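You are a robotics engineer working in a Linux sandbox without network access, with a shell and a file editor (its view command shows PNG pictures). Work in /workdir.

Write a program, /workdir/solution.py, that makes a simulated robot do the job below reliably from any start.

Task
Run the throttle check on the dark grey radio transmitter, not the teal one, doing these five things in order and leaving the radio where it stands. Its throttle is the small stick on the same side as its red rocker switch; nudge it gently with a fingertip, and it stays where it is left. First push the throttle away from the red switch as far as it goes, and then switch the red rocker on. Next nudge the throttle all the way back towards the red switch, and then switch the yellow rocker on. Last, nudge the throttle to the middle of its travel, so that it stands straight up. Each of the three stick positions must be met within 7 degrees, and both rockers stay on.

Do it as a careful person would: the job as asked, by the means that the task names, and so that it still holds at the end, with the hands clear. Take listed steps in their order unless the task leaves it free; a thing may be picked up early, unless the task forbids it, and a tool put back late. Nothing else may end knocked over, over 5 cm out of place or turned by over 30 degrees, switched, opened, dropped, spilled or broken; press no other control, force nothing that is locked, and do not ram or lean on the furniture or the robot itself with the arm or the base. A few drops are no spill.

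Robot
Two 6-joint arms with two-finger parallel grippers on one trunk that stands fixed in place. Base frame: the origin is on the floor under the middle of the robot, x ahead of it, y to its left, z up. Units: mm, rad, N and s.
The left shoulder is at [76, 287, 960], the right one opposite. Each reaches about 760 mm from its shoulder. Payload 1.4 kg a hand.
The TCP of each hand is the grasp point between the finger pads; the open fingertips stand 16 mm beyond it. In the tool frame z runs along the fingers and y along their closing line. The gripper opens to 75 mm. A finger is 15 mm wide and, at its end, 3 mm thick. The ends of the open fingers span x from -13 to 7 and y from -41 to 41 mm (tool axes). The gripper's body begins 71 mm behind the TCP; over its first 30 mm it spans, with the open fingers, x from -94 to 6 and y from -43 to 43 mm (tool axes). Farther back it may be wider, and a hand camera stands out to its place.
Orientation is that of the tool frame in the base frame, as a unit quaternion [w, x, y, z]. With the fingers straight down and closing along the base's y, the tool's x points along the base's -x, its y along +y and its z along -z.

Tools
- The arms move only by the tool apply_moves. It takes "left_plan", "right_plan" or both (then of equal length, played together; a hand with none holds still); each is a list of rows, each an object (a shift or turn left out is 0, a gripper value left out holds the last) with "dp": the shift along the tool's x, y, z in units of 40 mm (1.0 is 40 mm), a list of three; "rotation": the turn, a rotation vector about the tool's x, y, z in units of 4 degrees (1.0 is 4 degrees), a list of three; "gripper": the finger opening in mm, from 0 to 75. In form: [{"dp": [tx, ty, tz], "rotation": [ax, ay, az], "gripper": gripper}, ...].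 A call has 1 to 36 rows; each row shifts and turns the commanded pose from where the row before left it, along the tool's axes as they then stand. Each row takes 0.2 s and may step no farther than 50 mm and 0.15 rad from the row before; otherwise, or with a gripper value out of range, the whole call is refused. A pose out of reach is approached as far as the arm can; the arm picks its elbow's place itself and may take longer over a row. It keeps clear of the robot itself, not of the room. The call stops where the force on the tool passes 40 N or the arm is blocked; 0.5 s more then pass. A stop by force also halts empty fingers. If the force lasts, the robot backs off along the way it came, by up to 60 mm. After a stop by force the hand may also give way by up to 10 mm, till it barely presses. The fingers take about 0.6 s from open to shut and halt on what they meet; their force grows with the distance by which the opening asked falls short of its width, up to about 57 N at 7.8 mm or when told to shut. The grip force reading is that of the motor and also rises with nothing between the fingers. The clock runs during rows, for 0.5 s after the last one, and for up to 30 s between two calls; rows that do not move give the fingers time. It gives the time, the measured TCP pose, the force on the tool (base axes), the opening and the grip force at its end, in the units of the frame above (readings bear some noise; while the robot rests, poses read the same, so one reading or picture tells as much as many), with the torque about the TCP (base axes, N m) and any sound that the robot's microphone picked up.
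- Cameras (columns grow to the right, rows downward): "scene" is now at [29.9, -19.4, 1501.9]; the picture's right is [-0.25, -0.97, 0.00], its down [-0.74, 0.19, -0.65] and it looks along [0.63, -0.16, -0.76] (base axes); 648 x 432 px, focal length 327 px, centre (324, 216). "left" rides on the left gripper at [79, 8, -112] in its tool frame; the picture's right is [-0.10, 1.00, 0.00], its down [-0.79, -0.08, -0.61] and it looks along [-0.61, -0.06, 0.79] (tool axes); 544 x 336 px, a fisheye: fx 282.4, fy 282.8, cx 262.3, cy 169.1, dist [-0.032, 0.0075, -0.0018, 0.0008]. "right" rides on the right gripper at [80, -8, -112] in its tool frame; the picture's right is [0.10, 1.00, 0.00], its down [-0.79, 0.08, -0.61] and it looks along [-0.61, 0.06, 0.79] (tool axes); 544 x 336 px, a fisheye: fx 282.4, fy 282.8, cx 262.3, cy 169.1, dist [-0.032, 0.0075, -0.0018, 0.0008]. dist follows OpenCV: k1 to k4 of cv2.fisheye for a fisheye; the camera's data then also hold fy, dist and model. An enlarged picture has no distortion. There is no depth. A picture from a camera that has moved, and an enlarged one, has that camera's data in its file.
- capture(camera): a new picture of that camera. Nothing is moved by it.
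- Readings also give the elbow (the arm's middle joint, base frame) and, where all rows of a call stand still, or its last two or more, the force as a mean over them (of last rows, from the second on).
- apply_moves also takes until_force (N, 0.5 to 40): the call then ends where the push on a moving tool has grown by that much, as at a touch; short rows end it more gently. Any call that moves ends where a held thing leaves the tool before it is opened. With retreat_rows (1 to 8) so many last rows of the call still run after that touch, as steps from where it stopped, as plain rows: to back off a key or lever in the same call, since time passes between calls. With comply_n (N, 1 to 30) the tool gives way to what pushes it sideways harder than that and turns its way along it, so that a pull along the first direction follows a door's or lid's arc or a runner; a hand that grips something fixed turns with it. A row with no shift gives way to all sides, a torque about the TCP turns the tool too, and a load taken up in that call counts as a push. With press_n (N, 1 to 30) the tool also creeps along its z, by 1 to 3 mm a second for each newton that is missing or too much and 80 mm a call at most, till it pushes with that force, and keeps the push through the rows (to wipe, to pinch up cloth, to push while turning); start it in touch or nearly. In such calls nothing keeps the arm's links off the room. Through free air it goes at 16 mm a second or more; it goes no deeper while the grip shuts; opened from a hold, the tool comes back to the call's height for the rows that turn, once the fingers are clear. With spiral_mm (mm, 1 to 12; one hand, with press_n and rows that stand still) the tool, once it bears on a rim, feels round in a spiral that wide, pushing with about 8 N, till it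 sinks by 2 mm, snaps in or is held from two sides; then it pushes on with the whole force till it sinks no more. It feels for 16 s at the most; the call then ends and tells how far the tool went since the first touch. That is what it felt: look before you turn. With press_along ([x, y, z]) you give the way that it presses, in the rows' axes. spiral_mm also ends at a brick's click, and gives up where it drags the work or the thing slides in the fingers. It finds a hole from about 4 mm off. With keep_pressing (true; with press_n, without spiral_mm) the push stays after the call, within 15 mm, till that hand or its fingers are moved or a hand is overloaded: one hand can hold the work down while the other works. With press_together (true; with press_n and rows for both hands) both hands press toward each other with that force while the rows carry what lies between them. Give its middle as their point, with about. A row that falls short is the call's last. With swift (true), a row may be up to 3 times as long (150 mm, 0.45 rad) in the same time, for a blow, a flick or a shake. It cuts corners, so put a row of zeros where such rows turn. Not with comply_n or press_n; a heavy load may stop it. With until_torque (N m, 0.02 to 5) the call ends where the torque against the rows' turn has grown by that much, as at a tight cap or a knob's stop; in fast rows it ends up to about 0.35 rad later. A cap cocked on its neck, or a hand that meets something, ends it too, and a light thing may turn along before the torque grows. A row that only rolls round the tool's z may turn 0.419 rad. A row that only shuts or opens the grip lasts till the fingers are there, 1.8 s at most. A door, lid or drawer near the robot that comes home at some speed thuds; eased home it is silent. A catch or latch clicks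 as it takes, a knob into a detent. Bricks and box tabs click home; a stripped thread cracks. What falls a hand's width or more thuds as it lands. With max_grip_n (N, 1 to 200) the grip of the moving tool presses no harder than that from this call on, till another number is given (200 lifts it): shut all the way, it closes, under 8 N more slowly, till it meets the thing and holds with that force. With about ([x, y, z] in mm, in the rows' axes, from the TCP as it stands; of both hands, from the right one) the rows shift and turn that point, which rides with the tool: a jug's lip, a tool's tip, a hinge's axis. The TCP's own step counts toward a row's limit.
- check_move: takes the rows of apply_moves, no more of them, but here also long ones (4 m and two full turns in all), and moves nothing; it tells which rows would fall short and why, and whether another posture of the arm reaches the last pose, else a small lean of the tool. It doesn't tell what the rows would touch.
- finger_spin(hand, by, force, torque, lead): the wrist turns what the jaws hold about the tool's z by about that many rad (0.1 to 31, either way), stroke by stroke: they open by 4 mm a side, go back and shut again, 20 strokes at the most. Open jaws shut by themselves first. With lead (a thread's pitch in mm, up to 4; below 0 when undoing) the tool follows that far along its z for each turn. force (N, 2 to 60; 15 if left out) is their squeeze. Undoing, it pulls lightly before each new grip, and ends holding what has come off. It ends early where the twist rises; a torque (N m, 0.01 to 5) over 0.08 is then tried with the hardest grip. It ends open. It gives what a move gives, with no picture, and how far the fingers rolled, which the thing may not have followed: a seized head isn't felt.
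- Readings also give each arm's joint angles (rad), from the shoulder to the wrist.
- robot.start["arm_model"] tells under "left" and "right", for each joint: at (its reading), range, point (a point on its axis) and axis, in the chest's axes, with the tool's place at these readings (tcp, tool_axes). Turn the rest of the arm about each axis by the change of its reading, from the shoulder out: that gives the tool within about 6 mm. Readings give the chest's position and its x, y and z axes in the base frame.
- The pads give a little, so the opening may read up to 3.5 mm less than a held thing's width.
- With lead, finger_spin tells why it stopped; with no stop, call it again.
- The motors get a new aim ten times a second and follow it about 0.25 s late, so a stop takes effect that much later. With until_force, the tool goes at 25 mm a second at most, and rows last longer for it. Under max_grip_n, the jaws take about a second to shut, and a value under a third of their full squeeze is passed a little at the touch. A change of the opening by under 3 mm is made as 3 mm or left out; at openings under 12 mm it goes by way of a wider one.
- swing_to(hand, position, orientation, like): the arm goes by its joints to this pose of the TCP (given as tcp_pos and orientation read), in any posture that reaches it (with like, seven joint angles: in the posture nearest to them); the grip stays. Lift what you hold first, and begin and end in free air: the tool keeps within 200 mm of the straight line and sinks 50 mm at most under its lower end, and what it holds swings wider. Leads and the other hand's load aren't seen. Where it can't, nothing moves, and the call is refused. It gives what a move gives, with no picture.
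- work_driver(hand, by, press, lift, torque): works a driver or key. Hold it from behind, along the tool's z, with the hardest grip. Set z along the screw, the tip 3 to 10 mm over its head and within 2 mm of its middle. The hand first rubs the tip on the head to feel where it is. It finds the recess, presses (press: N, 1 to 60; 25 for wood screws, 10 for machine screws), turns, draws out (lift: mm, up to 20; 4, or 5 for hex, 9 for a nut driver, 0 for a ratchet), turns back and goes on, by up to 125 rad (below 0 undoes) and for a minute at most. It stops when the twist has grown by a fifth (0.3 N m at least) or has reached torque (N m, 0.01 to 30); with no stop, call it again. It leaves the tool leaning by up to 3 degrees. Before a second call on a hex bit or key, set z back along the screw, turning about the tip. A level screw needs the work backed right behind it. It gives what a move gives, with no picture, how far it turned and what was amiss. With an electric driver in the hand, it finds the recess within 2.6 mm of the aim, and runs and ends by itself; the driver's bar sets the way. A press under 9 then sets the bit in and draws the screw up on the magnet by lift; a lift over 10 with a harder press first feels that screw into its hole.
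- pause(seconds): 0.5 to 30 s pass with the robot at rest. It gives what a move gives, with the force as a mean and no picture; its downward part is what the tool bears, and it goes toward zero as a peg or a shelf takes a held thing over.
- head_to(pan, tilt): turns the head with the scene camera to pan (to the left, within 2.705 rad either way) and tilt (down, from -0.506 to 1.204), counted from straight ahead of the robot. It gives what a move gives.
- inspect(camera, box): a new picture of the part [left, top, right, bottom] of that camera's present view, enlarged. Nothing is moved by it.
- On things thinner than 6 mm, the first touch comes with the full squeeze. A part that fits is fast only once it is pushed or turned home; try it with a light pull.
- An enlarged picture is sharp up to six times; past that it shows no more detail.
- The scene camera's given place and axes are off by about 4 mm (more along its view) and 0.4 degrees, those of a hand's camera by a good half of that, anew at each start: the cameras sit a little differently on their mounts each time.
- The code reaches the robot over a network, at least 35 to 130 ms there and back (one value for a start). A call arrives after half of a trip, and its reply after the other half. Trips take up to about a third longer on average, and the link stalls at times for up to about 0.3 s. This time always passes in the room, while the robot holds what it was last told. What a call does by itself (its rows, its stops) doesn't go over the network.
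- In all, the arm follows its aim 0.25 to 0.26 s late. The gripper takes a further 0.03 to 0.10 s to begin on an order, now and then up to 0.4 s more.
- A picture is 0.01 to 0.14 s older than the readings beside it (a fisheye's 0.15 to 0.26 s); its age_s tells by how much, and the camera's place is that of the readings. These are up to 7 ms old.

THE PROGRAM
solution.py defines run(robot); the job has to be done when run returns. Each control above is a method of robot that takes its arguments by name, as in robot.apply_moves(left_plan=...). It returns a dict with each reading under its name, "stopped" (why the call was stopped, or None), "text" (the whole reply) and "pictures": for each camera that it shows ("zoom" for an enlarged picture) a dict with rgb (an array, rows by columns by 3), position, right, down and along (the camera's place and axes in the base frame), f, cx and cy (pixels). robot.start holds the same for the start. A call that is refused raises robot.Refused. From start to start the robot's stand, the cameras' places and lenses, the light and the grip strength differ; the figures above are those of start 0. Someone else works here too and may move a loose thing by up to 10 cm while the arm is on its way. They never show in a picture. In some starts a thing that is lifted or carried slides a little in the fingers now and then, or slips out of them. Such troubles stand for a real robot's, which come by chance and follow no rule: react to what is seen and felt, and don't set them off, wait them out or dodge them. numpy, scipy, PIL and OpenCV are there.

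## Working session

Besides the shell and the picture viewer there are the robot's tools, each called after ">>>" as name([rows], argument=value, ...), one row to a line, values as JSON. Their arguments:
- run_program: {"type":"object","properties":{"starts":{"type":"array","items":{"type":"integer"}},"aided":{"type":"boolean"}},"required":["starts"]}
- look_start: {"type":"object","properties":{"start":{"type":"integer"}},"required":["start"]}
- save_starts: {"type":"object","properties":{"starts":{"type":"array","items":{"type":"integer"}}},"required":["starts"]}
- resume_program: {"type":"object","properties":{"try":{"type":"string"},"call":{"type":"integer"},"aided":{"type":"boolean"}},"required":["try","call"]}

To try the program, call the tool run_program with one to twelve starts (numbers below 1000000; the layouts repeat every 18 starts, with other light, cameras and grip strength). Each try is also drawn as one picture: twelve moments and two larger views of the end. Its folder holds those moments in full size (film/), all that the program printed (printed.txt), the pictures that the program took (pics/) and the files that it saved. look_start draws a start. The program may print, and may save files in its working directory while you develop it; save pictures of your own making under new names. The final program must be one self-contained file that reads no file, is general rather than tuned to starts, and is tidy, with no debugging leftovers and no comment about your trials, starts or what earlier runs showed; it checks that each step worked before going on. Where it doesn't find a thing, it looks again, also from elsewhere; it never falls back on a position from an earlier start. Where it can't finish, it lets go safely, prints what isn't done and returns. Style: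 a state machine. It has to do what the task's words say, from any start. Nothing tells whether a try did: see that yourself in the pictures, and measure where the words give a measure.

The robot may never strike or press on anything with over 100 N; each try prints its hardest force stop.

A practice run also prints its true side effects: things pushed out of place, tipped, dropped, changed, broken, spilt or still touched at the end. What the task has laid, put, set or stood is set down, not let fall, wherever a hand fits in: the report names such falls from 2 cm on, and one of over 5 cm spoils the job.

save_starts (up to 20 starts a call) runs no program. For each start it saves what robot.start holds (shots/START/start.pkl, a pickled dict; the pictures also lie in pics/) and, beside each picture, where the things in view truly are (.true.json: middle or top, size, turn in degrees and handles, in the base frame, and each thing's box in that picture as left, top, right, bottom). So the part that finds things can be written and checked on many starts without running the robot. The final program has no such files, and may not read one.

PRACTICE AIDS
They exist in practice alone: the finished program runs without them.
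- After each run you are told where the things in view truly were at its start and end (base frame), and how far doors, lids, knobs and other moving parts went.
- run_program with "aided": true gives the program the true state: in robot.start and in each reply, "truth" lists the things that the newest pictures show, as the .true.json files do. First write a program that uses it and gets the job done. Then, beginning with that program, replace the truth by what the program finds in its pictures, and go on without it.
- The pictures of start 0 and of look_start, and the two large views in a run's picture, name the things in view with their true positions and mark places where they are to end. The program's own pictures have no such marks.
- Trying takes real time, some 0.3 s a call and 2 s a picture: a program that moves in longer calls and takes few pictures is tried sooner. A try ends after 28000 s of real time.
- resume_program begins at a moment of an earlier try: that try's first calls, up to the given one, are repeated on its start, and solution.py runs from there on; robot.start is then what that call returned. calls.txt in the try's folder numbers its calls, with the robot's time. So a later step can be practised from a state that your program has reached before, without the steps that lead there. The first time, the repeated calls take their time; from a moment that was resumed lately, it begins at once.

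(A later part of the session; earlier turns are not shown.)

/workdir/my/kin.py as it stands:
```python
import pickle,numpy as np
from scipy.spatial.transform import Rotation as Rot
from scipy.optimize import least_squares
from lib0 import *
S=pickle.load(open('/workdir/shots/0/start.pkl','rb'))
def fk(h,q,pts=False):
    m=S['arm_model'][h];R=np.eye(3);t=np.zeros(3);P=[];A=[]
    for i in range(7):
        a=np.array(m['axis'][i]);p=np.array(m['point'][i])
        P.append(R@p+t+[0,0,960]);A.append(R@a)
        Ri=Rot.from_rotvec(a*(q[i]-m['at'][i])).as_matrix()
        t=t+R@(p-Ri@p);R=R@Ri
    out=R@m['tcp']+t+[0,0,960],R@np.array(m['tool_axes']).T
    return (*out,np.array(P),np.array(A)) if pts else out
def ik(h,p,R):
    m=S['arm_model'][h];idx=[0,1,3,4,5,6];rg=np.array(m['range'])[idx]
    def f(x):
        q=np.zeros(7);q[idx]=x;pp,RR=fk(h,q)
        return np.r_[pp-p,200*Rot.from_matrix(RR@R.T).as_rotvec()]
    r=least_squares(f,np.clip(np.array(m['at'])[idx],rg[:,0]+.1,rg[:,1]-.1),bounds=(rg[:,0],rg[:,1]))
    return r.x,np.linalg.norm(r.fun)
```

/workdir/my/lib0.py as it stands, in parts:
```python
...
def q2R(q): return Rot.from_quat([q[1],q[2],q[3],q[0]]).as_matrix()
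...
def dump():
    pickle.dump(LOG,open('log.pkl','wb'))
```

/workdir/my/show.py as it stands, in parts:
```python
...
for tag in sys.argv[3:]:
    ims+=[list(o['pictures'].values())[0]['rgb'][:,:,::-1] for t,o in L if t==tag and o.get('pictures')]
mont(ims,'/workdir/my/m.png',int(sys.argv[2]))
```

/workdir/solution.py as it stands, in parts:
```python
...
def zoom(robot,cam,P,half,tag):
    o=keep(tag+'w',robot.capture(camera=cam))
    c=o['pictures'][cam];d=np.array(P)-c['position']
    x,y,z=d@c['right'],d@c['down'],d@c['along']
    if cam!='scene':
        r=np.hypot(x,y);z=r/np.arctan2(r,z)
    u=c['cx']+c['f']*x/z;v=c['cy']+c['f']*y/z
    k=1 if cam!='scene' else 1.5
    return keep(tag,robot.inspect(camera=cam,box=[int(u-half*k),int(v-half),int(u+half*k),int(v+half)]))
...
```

View /workdir/my/m.png

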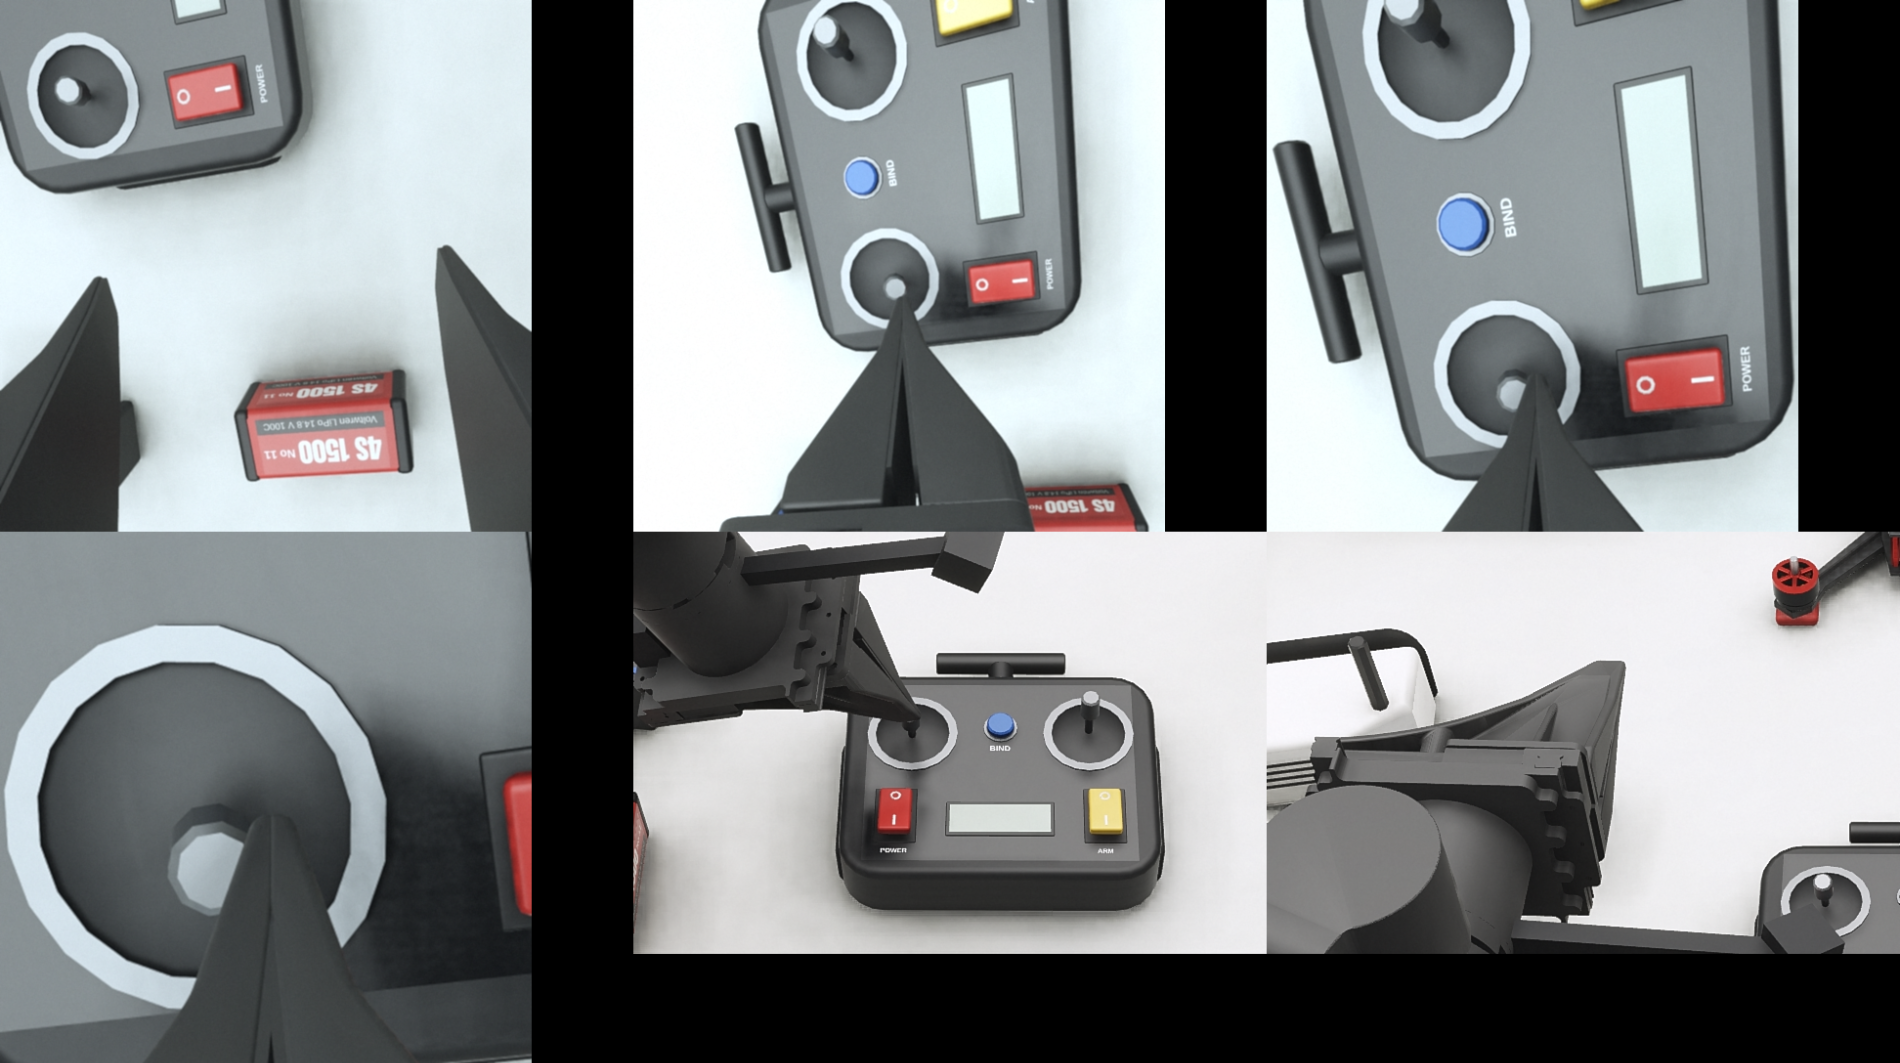

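```bash
cd /workdir/my; cat > rect.py <<'EOF'
import pickle,numpy as np,cv2
L=pickle.load(open('../runs/003_start0/log.pkl','rb'))
c=[o for t,o in L if t=='zoom'][0]['pictures']['zoom']
def proj(c,P):
    d=P-c['position'];z=d@c['along']
    return np.stack([c['cx']+c['f']*(d@c['right'])/z,c['cy']+c['f']*(d@c['down'])/z],-1)
s=7
v,u=np.mgrid[0:140*s,0:180*s]
P=np.stack([542+50-v/s,90-u/s,np.full(u.shape,778.5)],-1)
m=proj(c,P).astype(np.float32)
im=cv2.remap(c['rgb'],m[...,0],m[...,1],cv2.INTER_CUBIC)[:,:,::-1].copy()
for k in range(0,181,10):
    cv2.line(im,(k*s,0),(k*s,2000),(0,255,0),1);cv2.putText(im,str(90-k),(k*s+2,12),0,.4,(0,0,255))
    cv2.line(im,(0,k*s),(2000,k*s),(0,255,0),1);cv2.putText(im,str(50-k),(2,k*s-2),0,.4,(0,0,255))
cv2.imwrite('m.png',im)
EOF
python3 rect.py
```

```text
(no output)
```

View /workdir/my/m.png

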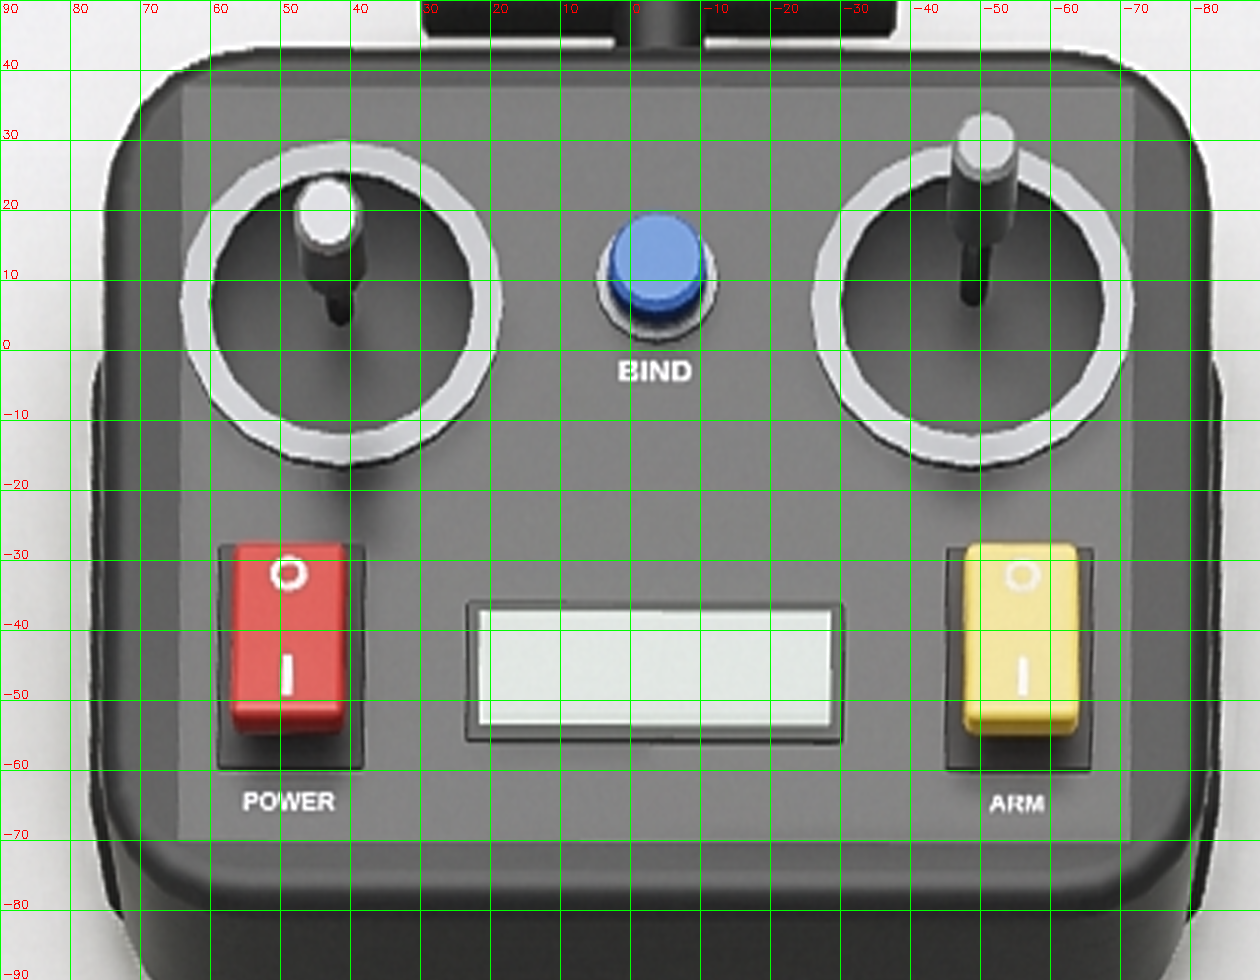

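```bash
cd /workdir/my; cat > vis0.py <<'EOF'
import pickle,numpy as np,cv2
from scipy.optimize import least_squares
from scipy.spatial.transform import Rotation as Rot
from scipy import ndimage as ndi
def proj(c,P):
    d=P-c['position'];z=d@c['along']
    return np.stack([c['cx']+c['f']*(d@c['right'])/z,c['cy']+c['f']*(d@c['down'])/z],-1)
def blobs(rgb):
    hsv=cv2.cvtColor(rgb,cv2.COLOR_RGB2HSV);H,S,V=[hsv[...,i].astype(int) for i in range(3)]
    out={}
    for n,m in dict(red=((H<8)|(H>170))&(S>100)&(V>80),yellow=(H>18)&(H<36)&(S>70)&(V>110),blue=(H>100)&(H<120)&(S>90)&(V>90)).items():
        k,lab,st,ce=cv2.connectedComponentsWithStats(m.astype(np.uint8))
        out[n]=[ce[i] for i in range(1,k) if st[i,4]>60]
    return out
D0=np.array([22.8,18.7,-52,8,25,1.,1.,-76,32,68])
def model(D):
    ro,ri,lx,la,lb,lz,rz,x0,x1,py=D
    P=[];N=[]
    a=np.arange(40)*np.pi/20+np.pi/40
    n=np.stack([np.cos(a),np.sin(a),0*a],1)
    for y in (45,-45):
        P+=[n*ro+[0,y,rz],n*ri+[0,y,rz]];N+=[-n,n]
    def rect(x0,x1,y,z,k,m=0.85):
        t=np.linspace(-m,m,k)
        for s in (1,-1):
            P.append(np.stack([0*t+(x1 if s>0 else x0),t*y,0*t+z],1));N.append(np.tile([-s,0,0],(k,1)))
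            P.append(np.stack([(x0+x1)/2+t*(x1-x0)/2,0*t+s*y,0*t+z],1));N.append(np.tile([0,-s,0],(k,1)))
    rect(lx-la,lx+la,lb,lz,14)
    rect(x0,x1,py,0,14)
    return np.vstack(P),np.vstack(N).astype(float)
def W(x,P): return Rot.from_rotvec(x[3:6]).apply(P)+x[:3]
def find(c,g,x,P,N,rng):
    p=proj(c,W(x,P));T=np.cross(N,[0,0,1.])
    t=proj(c,W(x,P+T*.1))-p;n0=(proj(c,W(x,P+N*.1))-p)*10
    n=np.stack([t[:,1],-t[:,0]],1);n/=np.linalg.norm(n,axis=1)[:,None];sc=(n*n0).sum(1);n*=np.sign(sc)[:,None];sc=abs(sc)
    r=int(np.ceil(rng*np.median(sc)))+1;s=np.arange(-r-1,r+2)
    q=p[:,None]+n[:,None]*s[None,:,None]
    v=ndi.map_coordinates(g,[q[...,1],q[...,0]],order=1,cval=np.nan)
    d=(v[:,2:]-v[:,:-2]);ok=~np.isnan(d).any(1);d=np.nan_to_num(d)
    k=d.argmax(1);ok&=(k>0)&(k<d.shape[1]-1);k=np.clip(k,1,d.shape[1]-2);i=np.arange(len(k))
    a,b,e=d[i,k-1],d[i,k],d[i,k+1];ok&=b>8
    off=s[1:-1][k]+0.5*(a-e)/np.minimum(a-2*b+e,-1e-6)
    return p+n*off[:,None],n,ok,sc
def track(c,x,D=D0,rngs=(4,3,2,1,.7)):
    g=cv2.GaussianBlur(c['rgb'].astype(np.float32).mean(2),(0,0),.8);P,N=model(D)
    for r in rngs:
        q,n,ok,sc=find(c,g,x,P,N,r)
        f=lambda x:((proj(c,W(x,P[ok]))-q[ok])*n[ok]).sum(1)/sc[ok]
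        x=least_squares(f,x,loss='cauchy',f_scale=r/4,x_scale=[1,1,1,.01,.01,.01]).x
    return x,(q,n,ok,sc),f(x)
def init(c,x0):
    b=blobs(c['rgb']);M=dict(red=[-50,52,6],blue=[4,0,4])
    pr=[(np.array(M[k],float),min(b[k],key=lambda p:np.linalg.norm(p-proj(c,W(x0,M[k]))))) for k in M if b[k]]
    f=lambda x:np.r_[np.concatenate([proj(c,W(x,m))-p for m,p in pr]),(x-x0)*[.05,.05,.05,20,20,20]]
    return least_squares(f,x0).x
EOF
cat > ba.py <<'EOF'
from vis0 import *
from lib0 import q2R
np.set_printoptions(precision=2,suppress=True,linewidth=200)
L=pickle.load(open('../runs/004_start0/log.pkl','rb'))
C=[];M=[]
for t,o in L:
    if 'left_tcp_pos' in o: last=o
    if t in('az','bz','cz','gz','s1'): C.append(o['pictures']['zoom']);M.append(last)
C.append([o for t,o in pickle.load(open('../runs/003_start0/log.pkl','rb')) if t=='zoom'][0]['pictures']['zoom']);M.append(last)
x0=np.array([542,0,778,0,0,0.]);D=D0
X=[init(c,x0) for c in C]
for it in range(2):
    T=[track(c,x,D) for c,x in zip(C,X)]
    def f(v):
        P,N=model(v[:10])
        return np.concatenate([((proj(c,W(v[10+6*i:16+6*i],P[ok]))-q[ok])*n[ok]).sum(1)/sc[ok] for i,(c,(_,(q,n,ok,sc),_)) in enumerate(zip(C,T))])
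    v=least_squares(f,np.r_[D,np.concatenate([t[0] for t in T])],loss='cauchy',f_scale=.15,x_scale='jac',max_nfev=15).x
    D=v[:10];X=v[10:].reshape(-1,6);print(D)
for c,x,t,o in zip(C,X,T,M):
    R=Rot.from_rotvec(x[3:]).as_matrix();tip=o['left_tcp_pos']+q2R(o['left_orientation'])@[0,0,16]
    rel=R.T@(tip-x[:3])
    print(x[:3],np.degrees(x[3:]),len(t[2]),np.median(abs(t[2])).round(3),'tip true-read',rel+x0[:3]-tip,'read-cmd',o['left_tcp_pos']-o['cmd_p'])
pickle.dump((D,X),open('ba.pkl','wb'))
EOF
python3 ba.py
cat > fr.py <<'EOF'
from kin import *
np.set_printoptions(precision=1,suppress=True,linewidth=200)
L=pickle.load(open('../runs/004_start0/log.pkl','rb'))
pq=pc=None
for t,o in L:
    if t in 'fg' and t and 'cmd_p' in o:
        qc,_=ik('left',o['cmd_p'],o['cmd_R']);q=np.array(o['left_joint angles'])[[0,1,3,4,5,6]]
        if pq is not None: print(t,'dcmd',((qc-pc)*1e3).round().astype(int),'dq',((q-pq)*1e3).round().astype(int),'cmd-q',((qc-q)*1e3).round().astype(int),o['left_tcp_pos']-o['cmd_p'])
        pq,pc=q,qc
EOF
python3 fr.py
```

```text
[ 22.87  18.67 -52.     8.1   25.09   1.18   1.37 -76.04  32.02  68.  ]
[ 22.88  18.66 -52.     8.11  25.1    1.2    1.39 -76.04  32.01  68.  ]
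[544.33  -8.44 781.14] [ 0.15 -4.12 -0.72] 226 0.019 tip true-read [ 1.38  8.36 -1.9 ] read-cmd [0.8 0.2 5.1]
[543.01  -8.79 781.12] [ 0.12 -4.33 -0.73] 203 0.021 tip true-read [ 1.3   8.65 -1.87] read-cmd [-0.5  0.2  5.1]
[547.99  -3.63 778.23] [-0.27  0.06 -0.32] 246 0.037 tip true-read [-6.25  3.31 -0.07] read-cmd [-0.5  0.2  5.1]
[544.7  -10.01 782.56] [-0.3  -4.07 -0.68] 211 0.024 tip true-read [ 1.48  9.46 -3.13] read-cmd [ 0.  -0.3  6. ]
[544.45  -9.22 781.37] [-0.01 -4.2  -0.72] 240 0.018 tip true-read [ 1.26  9.04 -2.35] read-cmd [-0.55  0.81  5.27]
[547.04  -6.09 784.15] [ 0.02 -4.12 -0.55] 252 0.025 tip true-read [-0.59  5.64 -2.65] read-cmd [-2.13 -1.43 -7.08]
[546.92  -5.79 781.49] [ 0.08 -4.11 -0.46] 241 0.02 tip true-read [-0.32  5.74 -2.29] read-cmd [-0.93 -1.88  3.39]
[545.65  -5.46 780.09] [ 0.21 -4.22 -0.46] 217 0.014 tip true-read [-0.1   5.66 -2.26] read-cmd [-0.55 -1.43  3.02]
[545.87  -9.2  781.2 ] [-0.04 -4.18 -0.7 ] 231 0.025 tip true-read [ 1.34  9.11 -3.  ] read-cmd [0.13 0.66 3.81]
[546.16  -6.17 783.6 ] [ 0.04 -4.19 -0.52] 242 0.019 tip true-read [-0.49  5.85 -2.7 ] read-cmd [-1.88 -1.33 -8.04]
[543.89  -9.26 782.48] [-0.04 -4.11 -0.75] 233 0.018 tip true-read [ 1.36  8.81 -2.18] read-cmd [-1.99  1.79  2.35]
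[546.43  -6.54 784.  ] [-0.04 -4.11 -0.51] 251 0.023 tip true-read [-0.35  6.14 -3.12] read-cmd [ 0.99 -2.92 -5.42]
[547.15  -7.5  781.76] [-0.01 -4.09 -0.58] 246 0.028 tip true-read [ 0.42  7.31 -2.58] read-cmd [-0.57 -0.85  3.38]
[547.36  -5.62 780.17] [ 0.17 -4.19 -0.49] 242 0.021 tip true-read [-0.4   5.84 -2.4 ] read-cmd [-0.44 -0.62  3.29]
[543.96  -8.98 782.08] [ 0.02 -4.28 -0.76] 232 0.018 tip true-read [ 0.97  8.85 -3.26] read-cmd [-0.42  1.74 -6.95]
[545.76  -6.31 781.96] [ 0.03 -4.27 -0.5 ] 235 0.016 tip true-read [-0.47  6.22 -3.06] read-cmd [-1.57 -0.51 -9.61]
[547.11  -5.58 782.52] [ 0.11 -4.17 -0.5 ] 236 0.019 tip true-read [-0.52  5.52 -3.  ] read-cmd [ 0.91 -2.08 -7.52]
[544.42  -9.03 782.74] [ 0.02 -4.17 -0.76] 234 0.019 tip true-read [ 0.98  8.69 -2.79] read-cmd [ 0.31  2.14 -3.56]
[547.88  -3.79 778.27] [-0.31  0.15 -0.35] 267 0.031 tip true-read [-7.29  2.12  0.27] read-cmd [  0.5   0.9 -77.5]
f dcmd [ -1   8 -15   7   0  -1] dq [  0   0 -12   5   0  -2] cmd-q [-6 -5 -2 -2 -9 -2] [-1.6 -0.8 -3.7]
f dcmd [ -1   8 -15   7   0  -1] dq [ -2   0 -13   5   0   0] cmd-q [ -5   4  -4   0 -10  -4] [-1.6 -1.5 -0.2]
f dcmd [ -1   8 -15   7   0  -1] dq [ -2   0 -14   7   0  -3] cmd-q [ -4  12  -5   1 -10  -2] [-0.5 -0.5  4. ]
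f dcmd [ -1   9 -16   7   0  -1] dq [ -2  10 -17   7  -1  -2] cmd-q [-4 11 -4  1 -9 -1] [-0.3 -0.8  3.8]
f dcmd [ -1   9 -16   8   0  -1] dq [ -1  10 -16   7   0  -2] cmd-q [ -4   9  -4   1 -10  -1] [-0.2 -0.8  3. ]
f dcmd [ 1 -9 16 -8  0  1] dq [ 0  0 -1  0  0  0] cmd-q [-3  1 13 -6 -9  1] [ 1.9 -0.9  3.2]
f dcmd [ 1 -9 16 -7  0  1] dq [ 0  0 19 -3  0  2] cmd-q [ -1  -8  10 -10  -9   0] [-0.1  0.6 -2.6]
f dcmd [ 1 -8 15 -7  0  1] dq [ 0  0 15 -5  0  0] cmd-q [  0 -16  10 -13  -9   1] [-0.9  1.6 -6.7]
f dcmd [ 1 -8 15 -7  0  1] dq [ 1 -3 13 -7  0  0] cmd-q [  0 -22  12 -13  -8   3] [-1.   1.3 -8.6]
f dcmd [ 1 -8 15 -7  0  1] dq [ 2 -7  8 -6  0  0] cmd-q [  0 -23  19 -14  -8   4] [ 0.2  1.2 -7.9]
f dcmd [ 1 -8 15 -7  0  1] dq [ 2 -9 18 -7  0  0] cmd-q [ -1 -22  16 -14  -7   6] [-0.2  1.2 -8.1]
f dcmd [ 1 -8 15 -7  0  1] dq [  0  -7  17 -10   0   0] cmd-q [  0 -23  13 -11  -7   7] [-0.4  2.  -8.9]
f dcmd [ 1 -8 14 -7  0  1] dq [  0 -10  16  -5   0   2] cmd-q [  2 -21  12 -12  -7   6] [-0.6  1.9 -8.2]
f dcmd [ 1 -8 14 -7  0  1] dq [  2 -11  16  -7   0   2] cmd-q [  1 -18  10 -12  -6   6] [-1.   2.3 -7.7]
f dcmd [ -1   8 -14   7   0  -1] dq [-2  0  2 -2  0 -2] cmd-q [  2 -10  -6  -3  -7   6] [-2.5  3.2 -7.9]
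f dcmd [ -1   8 -14   7   0  -1] dq [  0   0 -14   2   0   0] cmd-q [ 0 -2 -7  1 -7  5] [-1.2  2.  -4. ]
f dcmd [ -1   8 -15   7   0  -1] dq [ -2   0 -16   7   0   0] cmd-q [ 1  6 -5  1 -7  4] [-0.1  1.6  0.4]
f dcmd [-4 -2  4 -1 -1 -4] dq [-2  0  0  0  0  0] cmd-q [-1  3 -1  0 -9  0] [0.5 0.5 0.7]
f dcmd [-4 -2  4 -1 -1 -4] dq [-1  0  0  0  0 -4] cmd-q [ -4   1   3   0 -10   0] [ 0.7 -1.   0.7]
f dcmd [-4 -2  4 -1 -1 -4] dq [-2  0  0  0  0 -1] cmd-q [ -6  -1   8  -1 -11  -3] [ 1.  -2.   0.7]
f dcmd [-4 -2  4 -1 -1 -4] dq [-5  0  3  1 -2 -4] cmd-q [ -5  -4   9  -3 -10  -3] [ 0.9 -1.6 -0.5]
f dcmd [-4 -2  4 -1 -1 -4] dq [-4  0  0  0 -2 -5] cmd-q [-5 -6 13 -3 -9 -2] [ 1.4 -1.5 -0.3]
f dcmd [-4 -2  4 -1 -1 -4] dq [-5  0  7  0 -2 -4] cmd-q [-4 -8 10 -4 -8 -2] [ 0.7 -1.1 -1.9]
f dcmd [ 4  2 -4  1  1  4] dq [2 0 0 0 0 0] cmd-q [-2 -6  6 -3 -7  2] [ 0.4  0.4 -2. ]
f dcmd [ 4  2 -4  1  1  4] dq [1 0 0 0 0 0] cmd-q [ 1 -4  2 -3 -6  6] [ 0.1  1.2 -1.8]
f dcmd [ 4  2 -4  1  1  4] dq [2 0 0 0 0 2] cmd-q [ 3 -1 -2 -2 -5  8] [-0.5  2.3 -1.9]
f dcmd [ 4  2 -4  1  1  4] dq [ 2  0 -5  2  0  4] cmd-q [ 5  1 -2 -3 -4  8] [ 0.6  3.4 -0.6]
f dcmd [ 4  2 -4  1  1  4] dq [ 3  0 -5 -2  0  3] cmd-q [ 6  3 -1 -1 -3  9] [1.1 3.  1. ]
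f dcmd [ 4  2 -4  1  1  4] dq [6 0 0 2 0 5] cmd-q [ 4  6 -5 -2 -1  8] [0.3 3.  1.1]
f dcmd [ 4  3 -4  1  1  4] dq [ 3  0 -7  0  0  4] cmd-q [ 5  8 -3 -1  0  7] [0.9 2.6 3.1]
f dcmd [ 4  3 -5  1  1  4] dq [ 5  2 -5  0  0  5] cmd-q [ 4  9 -2  0  1  6] [1.4 1.9 4.5]
f dcmd [ 4  3 -5  1  1  4] dq [ 4  2 -7  2  0  4] cmd-q [ 4 10  0 -1  2  6] [1.3 1.7 5.1]
f dcmd [-4 -3  5 -1 -1 -4] dq [-2  0  0  0  0  0] cmd-q [ 2  7  5 -2  1  2] [1.6 0.2 5.1]
f dcmd [-4 -3  5 -1 -1 -4] dq [-2  0  0  0  0  0] cmd-q [ 0  4  9 -3  0 -2] [ 2.4 -0.8  5. ]
f dcmd [-4 -3  4 -1 -1 -4] dq [-1  0  1  0  0 -4] cmd-q [-3  2 13 -4 -1 -1] [ 2.2 -1.3  4.5]
f dcmd [ 0 -2 -4  6  0  0] dq [0 0 0 3 0 0] cmd-q [-3  0  9  0 -1 -1] [ 1.4 -1.5  2.3]
f dcmd [ 0 -2 -4  6  0  0] dq [ 0 -2  0  7  0  0] cmd-q [-3 -1  5 -1 -1 -1] [ 0.1 -1.   0. ]
f dcmd [ 0 -2 -4  6  0  0] dq [ 0  0  0  6  0 -2] cmd-q [-3 -3  1 -1 -1  1] [-0.6 -0.4 -2. ]
f dcmd [ 0 -2 -4  6  0  0] dq [ 0  0 -3  7  0  0] cmd-q [-3 -5  0 -1 -1  1] [-1.1 -0.2 -3.5]
f dcmd [ 0 -2 -4  6  0  0] dq [-2  0 -5  7  0  0] cmd-q [-1 -8  0 -2 -1  1] [-1.2  0.1 -4.2]
f dcmd [ 0 -2 -4  6  0  0] dq [2 0 0 5 0 0] cmd-q [ -3 -10  -4   0  -1   1] [-1.7  0.1 -5.9]
f dcmd [ 0  2  4 -6  0  0] dq [0 0 0 0 0 0] cmd-q [-3 -8  0 -7 -1  1] [-1.7  0.1 -4. ]
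f dcmd [ 0  2  4 -6  0  0] dq [ 0  0  0 -2  0  0] cmd-q [ -3  -5   5 -11  -1   1] [-1.6  0.1 -2.1]
f dcmd [ 0  2  4 -6  0  0] dq [ 0  0  0 -3  0  0] cmd-q [ -3  -3   9 -15  -1   1] [-0.8 -0.2  0.1]
f dcmd [ 0  2  4 -6  0  0] dq [  0   2   3 -11   0   0] cmd-q [ -3  -3  10 -10  -1   1] [ 0.  -0.7  1.4]
f dcmd [ 0  2  4 -6  0  0] dq [-2  0  2 -3  0  0] cmd-q [ -1   0  12 -13  -1   1] [ 0.4 -0.6  3. ]
f dcmd [ 0  2  4 -6  0  0] dq [ 2  0  5 -9  0  0] cmd-q [ -3   2  11 -11  -1   1] [ 0.4 -1.   3.1]
f dcmd [ 0  2  4 -6  0  0] dq [ 0  0  4 -7  0  0] cmd-q [ -3   4  11 -10  -1   1] [ 1.  -1.3  4.8]
f dcmd [ 0  3  4 -6  0  0] dq [ 0  0  0 -4  0  0] cmd-q [ -3   7  14 -12  -1   1] [ 1.4 -1.2  6.8]
f dcmd [ 0  3  4 -6  0  0] dq [ 0  2  8 -7  0  0] cmd-q [ -3   7  10 -12  -1   1] [ 1.  -1.   6.7]
f dcmd [ 0 -3 -4  6  0  0] dq [ 0 -2  0  0  0  0] cmd-q [-3  7  6 -5 -1  1] [ 1.  -0.8  4.8]
f dcmd [ 0 -3 -4  6  0  0] dq [-2  0  0  2  0  0] cmd-q [-1  4  3 -1 -1  1] [ 0.8 -0.6  2.8]
f dcmd [ 0 -2 -4  6  0  0] dq [ 0  0 -1  4  0  0] cmd-q [-1  2  0  1 -1  1] [-0.2 -0.2  0.6]
g dcmd [ 40  31   3 -44  11  40] dq [ 37  24   0 -30   2  34] cmd-q [  2   9   2 -12   8   6] [-0.5  0.8  5.3]
g dcmd [ -20 -179  206  -21   -6  -20] dq [ -14 -152  200  -24    0  -11] cmd-q [ -4 -19   8 -10   2  -2] [-2.1 -1.4 -7.1]
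g dcmd [ -15  129 -179   54   -4  -15] dq [ -14  100 -164   40    0  -16] cmd-q [-5 11 -7  4 -2 -2] [-0.9 -1.9  3.4]
g dcmd [-18  83 -85   6  -5 -18] dq [-18  82 -82   3   0 -17] cmd-q [-5 12 -9  7 -7 -3] [-0.6 -1.4  3. ]
g dcmd [ 63   3 -94  74  18  62] dq [ 54   5 -96  77   2  54] cmd-q [ 4 10 -7  4  9  6] [0.1 0.7 3.8]
g dcmd [ -40 -175  333 -148  -11  -40] dq [ -31 -141  313 -134    0  -31] cmd-q [ -5 -23  13 -10  -3  -3] [-1.9 -1.3 -8. ]
g dcmd [ 31  66 -51 -24   9  31] dq [ 23  35 -34 -25   2  22] cmd-q [ 3  8 -4 -9  4  6] [-2.   1.8  2.4]
g dcmd [-13 -71  45  29  -4 -13] dq [ -6 -42  27  19  -2  -3] cmd-q [ -4 -21  14   1   2  -4] [ 1.  -2.9 -5.4]
g dcmd [   4   97 -213  115    1    4] dq [   2   68 -196  114    0   -2] cmd-q [-2  8 -3  2  3  2] [-0.6 -0.8  3.4]
g dcmd [-36  73 -89  26 -10 -36] dq [-35  70 -84  23   0 -31] cmd-q [-3 11 -8  5 -7 -3] [-0.4 -0.6  3.3]
g dcmd [ 33 -28 115 -96   9  33] dq [ 26   3  95 -81   0  24] cmd-q [  4 -20  12 -10   3   6] [-0.4  1.7 -7. ]
g dcmd [-12  -7  -8  19  -3 -12] dq [-5 -7  0  7  0 -5] cmd-q [ -3 -20   3   2  -1  -1] [-1.6 -0.5 -9.6]
g dcmd [-21 -88  79  15  -6 -21] dq [-19 -85  69  16   0 -18] cmd-q [ -5 -23  13   1  -7  -3] [ 0.9 -2.1 -7.5]
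g dcmd [ 31  15  51 -74   9  30] dq [ 21   1  58 -68   0  20] cmd-q [  5 -10   7  -5   2   7] [ 0.3  2.1 -3.6]
```

```bash
cd /workdir; cat > my/arm1.py <<'EOF'
import pickle, numpy as np
from scipy.spatial.transform import Rotation
LOG=[]
def keep(tag,o):
    LOG.append((tag,o));return o
def dump(): pickle.dump(LOG,open('log.pkl','wb'))
JOINTS=[0,1,3,4,5,6]
DOWN=np.diag([-1.,1,-1])
def turn(axis,d): return Rotation.from_euler(axis,d,degrees=True).as_matrix()
def rotvec(R): return Rotation.from_matrix(R).as_rotvec()
def rotmat(v): return Rotation.from_rotvec(v).as_matrix()
class Arm:
    def __init__(self,robot,name):
        self.robot,self.name=robot,name
        s=robot.start;m=s['arm_model'][name]
        C=np.array(s['chest axes']).T;c=np.array(s['chest position'])
        self.zero=np.array(m['at'])[JOINTS];self.limits=np.array(m['range'])[JOINTS]
        self.points=np.array(m['point'])[JOINTS]@C.T+c;self.axes=np.array(m['axis'])[JOINTS]@C.T
        self.tool=(C@m['tcp']+c,rotmat(rotvec(C@np.array(m['tool_axes']).T)))
        self.band=np.array([4.5,16,9,7,9,4.5])*1e-3;self.slack=np.zeros(6)
        self.read(s)
    def forward(self,q):
        R,t=np.eye(3),np.zeros(3);P=[];A=[]
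        for p,a,d in zip(self.points,self.axes,q-self.zero):
            P.append(R@p+t);A.append(R@a);S=rotmat(a*d);t=t+R@(p-S@p);R=R@S
        p=R@self.tool[0]+t
        return p,R@self.tool[1],np.vstack([np.cross(A,p-np.array(P)).T,np.array(A).T])
    def inverse(self,p,R,q):
        w=np.array([1,1,1,200,200,200.])
        for _ in range(40):
            pp,RR,J=self.forward(q);e=np.r_[p-pp,rotvec(R@RR.T)]*w
            if np.linalg.norm(e)<.01: return q
            J=J*w[:,None];d=np.linalg.solve(J.T@J+25*np.eye(6),J.T@e)
            q=q+d*min(1,.4/abs(d).max())
    def read(self,o):
        w,x,y,z=o[self.name+'_orientation']
        self.pos=np.array(o[self.name+'_tcp_pos']);self.rot=Rotation.from_quat([x,y,z,w]).as_matrix()
        q=np.array(o[self.name+'_joint angles'])[JOINTS];f=self.inverse(self.pos,self.rot,q)
        self.q=q if f is None else f
    def play(self,aims,tag='',gripper=None,hold=1,**kw):
        p,R,_=self.forward(self.q+self.slack);rows=[]
        for a in aims:
            p2,R2,_=self.forward(a)
            rows.append({'dp':(R.T@(p2-p)/40).tolist(),'rotation':(np.degrees(rotvec(R.T@R2))/4).tolist()});p,R=p2,R2
        rows+=[{'dp':[0,0,0]} for _ in range(hold)]
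        if gripper is not None: rows[0]['gripper']=gripper
        q0,s0=self.q,self.slack
        o=self.robot.apply_moves(**{self.name+'_plan':rows},**kw);self.read(o)
        raw=aims[-1]-self.q
        keep(tag,dict(o,arm=self.name,q0=q0,q=self.q,s0=s0,raw=raw,aims=aims))
        self.slack=np.clip(raw,-self.band,self.band)
        return o
    def go(self,p,R=None,step=35,tag='',**kw):
        p=np.array(p,float);R=self.rot if R is None else R;v=rotvec(self.rot.T@R)
        n=int(max(1,np.ceil(np.linalg.norm(p-self.pos)/step),np.ceil(np.linalg.norm(v)/.1)))
        Q=[self.q]
        for k in range(1,n+1): Q.append(self.inverse(self.pos+(p-self.pos)*k/n,self.rot@rotmat(v*k/n),Q[-1]))
        s=self.slack;aims=[];at=self.q
        for q in Q[1:]:
            mv=abs(q-at)>7e-4
            s=np.where(mv,np.sign(q-at)*self.band,s)
            if not aims: aims.append(at+s)
            at=np.where(mv,q,at);aims.append(at+s)
        q0=self.q
        o=self.play(aims,tag,**kw);LOG[-1][1].update(want=p,s=s)
        self.slack=np.where((self.q-q0)*np.sign(s)>4e-3,s,self.slack)
        print(tag,self.name,p.round(1),(self.pos-p).round(1),((LOG[-1][1]['raw']-s)*1e3).round(),o['stopped'])
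        return o
EOF
cat my/arm1.py - > solution.py <<'EOF'
def run(robot):
    try:
        A={h:Arm(robot,h) for h in ('left','right')}
        for h,s in (('left',1),('right',-1)): A[h].go([260,300*s,1016],DOWN)
        robot.head_to(pan=0,tilt=0.98)
        o=keep('scene',robot.capture(camera='scene'))
        c=max([t['centre'] for t in o['truth'] if t['name']=='radio transmitter'],key=lambda c:c[1]) if isinstance(o['truth'],list) else max([t['centre'] for t in o['truth']['things'] if t['name']=='radio transmitter'],key=lambda c:c[1])
        O=np.array(c)+[9,0,19];keep('O',dict(O=O))
        box=[130,0,390,260]
        for h,s in (('left',1),('right',-1)):
            a=A[h];W=turn('y',-10)@turn('x',-20*s)@turn('z',80*s)@DOWN
            a.go(O+[-60,105*s,120],W,tag='in')
            keep('open_'+h,robot.inspect(camera=h,box=box))
            a.go(O+[-60,105*s,115],W,gripper=0,hold=4,tag='in')
            keep('shut_'+h,robot.inspect(camera=h,box=box))
            for d in ([-10,45,75],[-30,45,75],[-10,45,75],[-10,45,90],[-10,35,80]):
                a.go(O+np.array(d)*[1,s,1],W,step=10,tag='w')
                keep('look_'+h,robot.inspect(camera=h,box=box))
            for d in ([3,0,0],[2,0,0],[1,0,0],[-3,0,0],[0,0,-3],[0,2,0],[0,0,2],[2,0,0]):
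                a.go(a.pos+d,W,step=10,tag='s')
            a.go([260,300*s,1016],DOWN)
    finally: dump()
EOF
```

```text
(no output)
```

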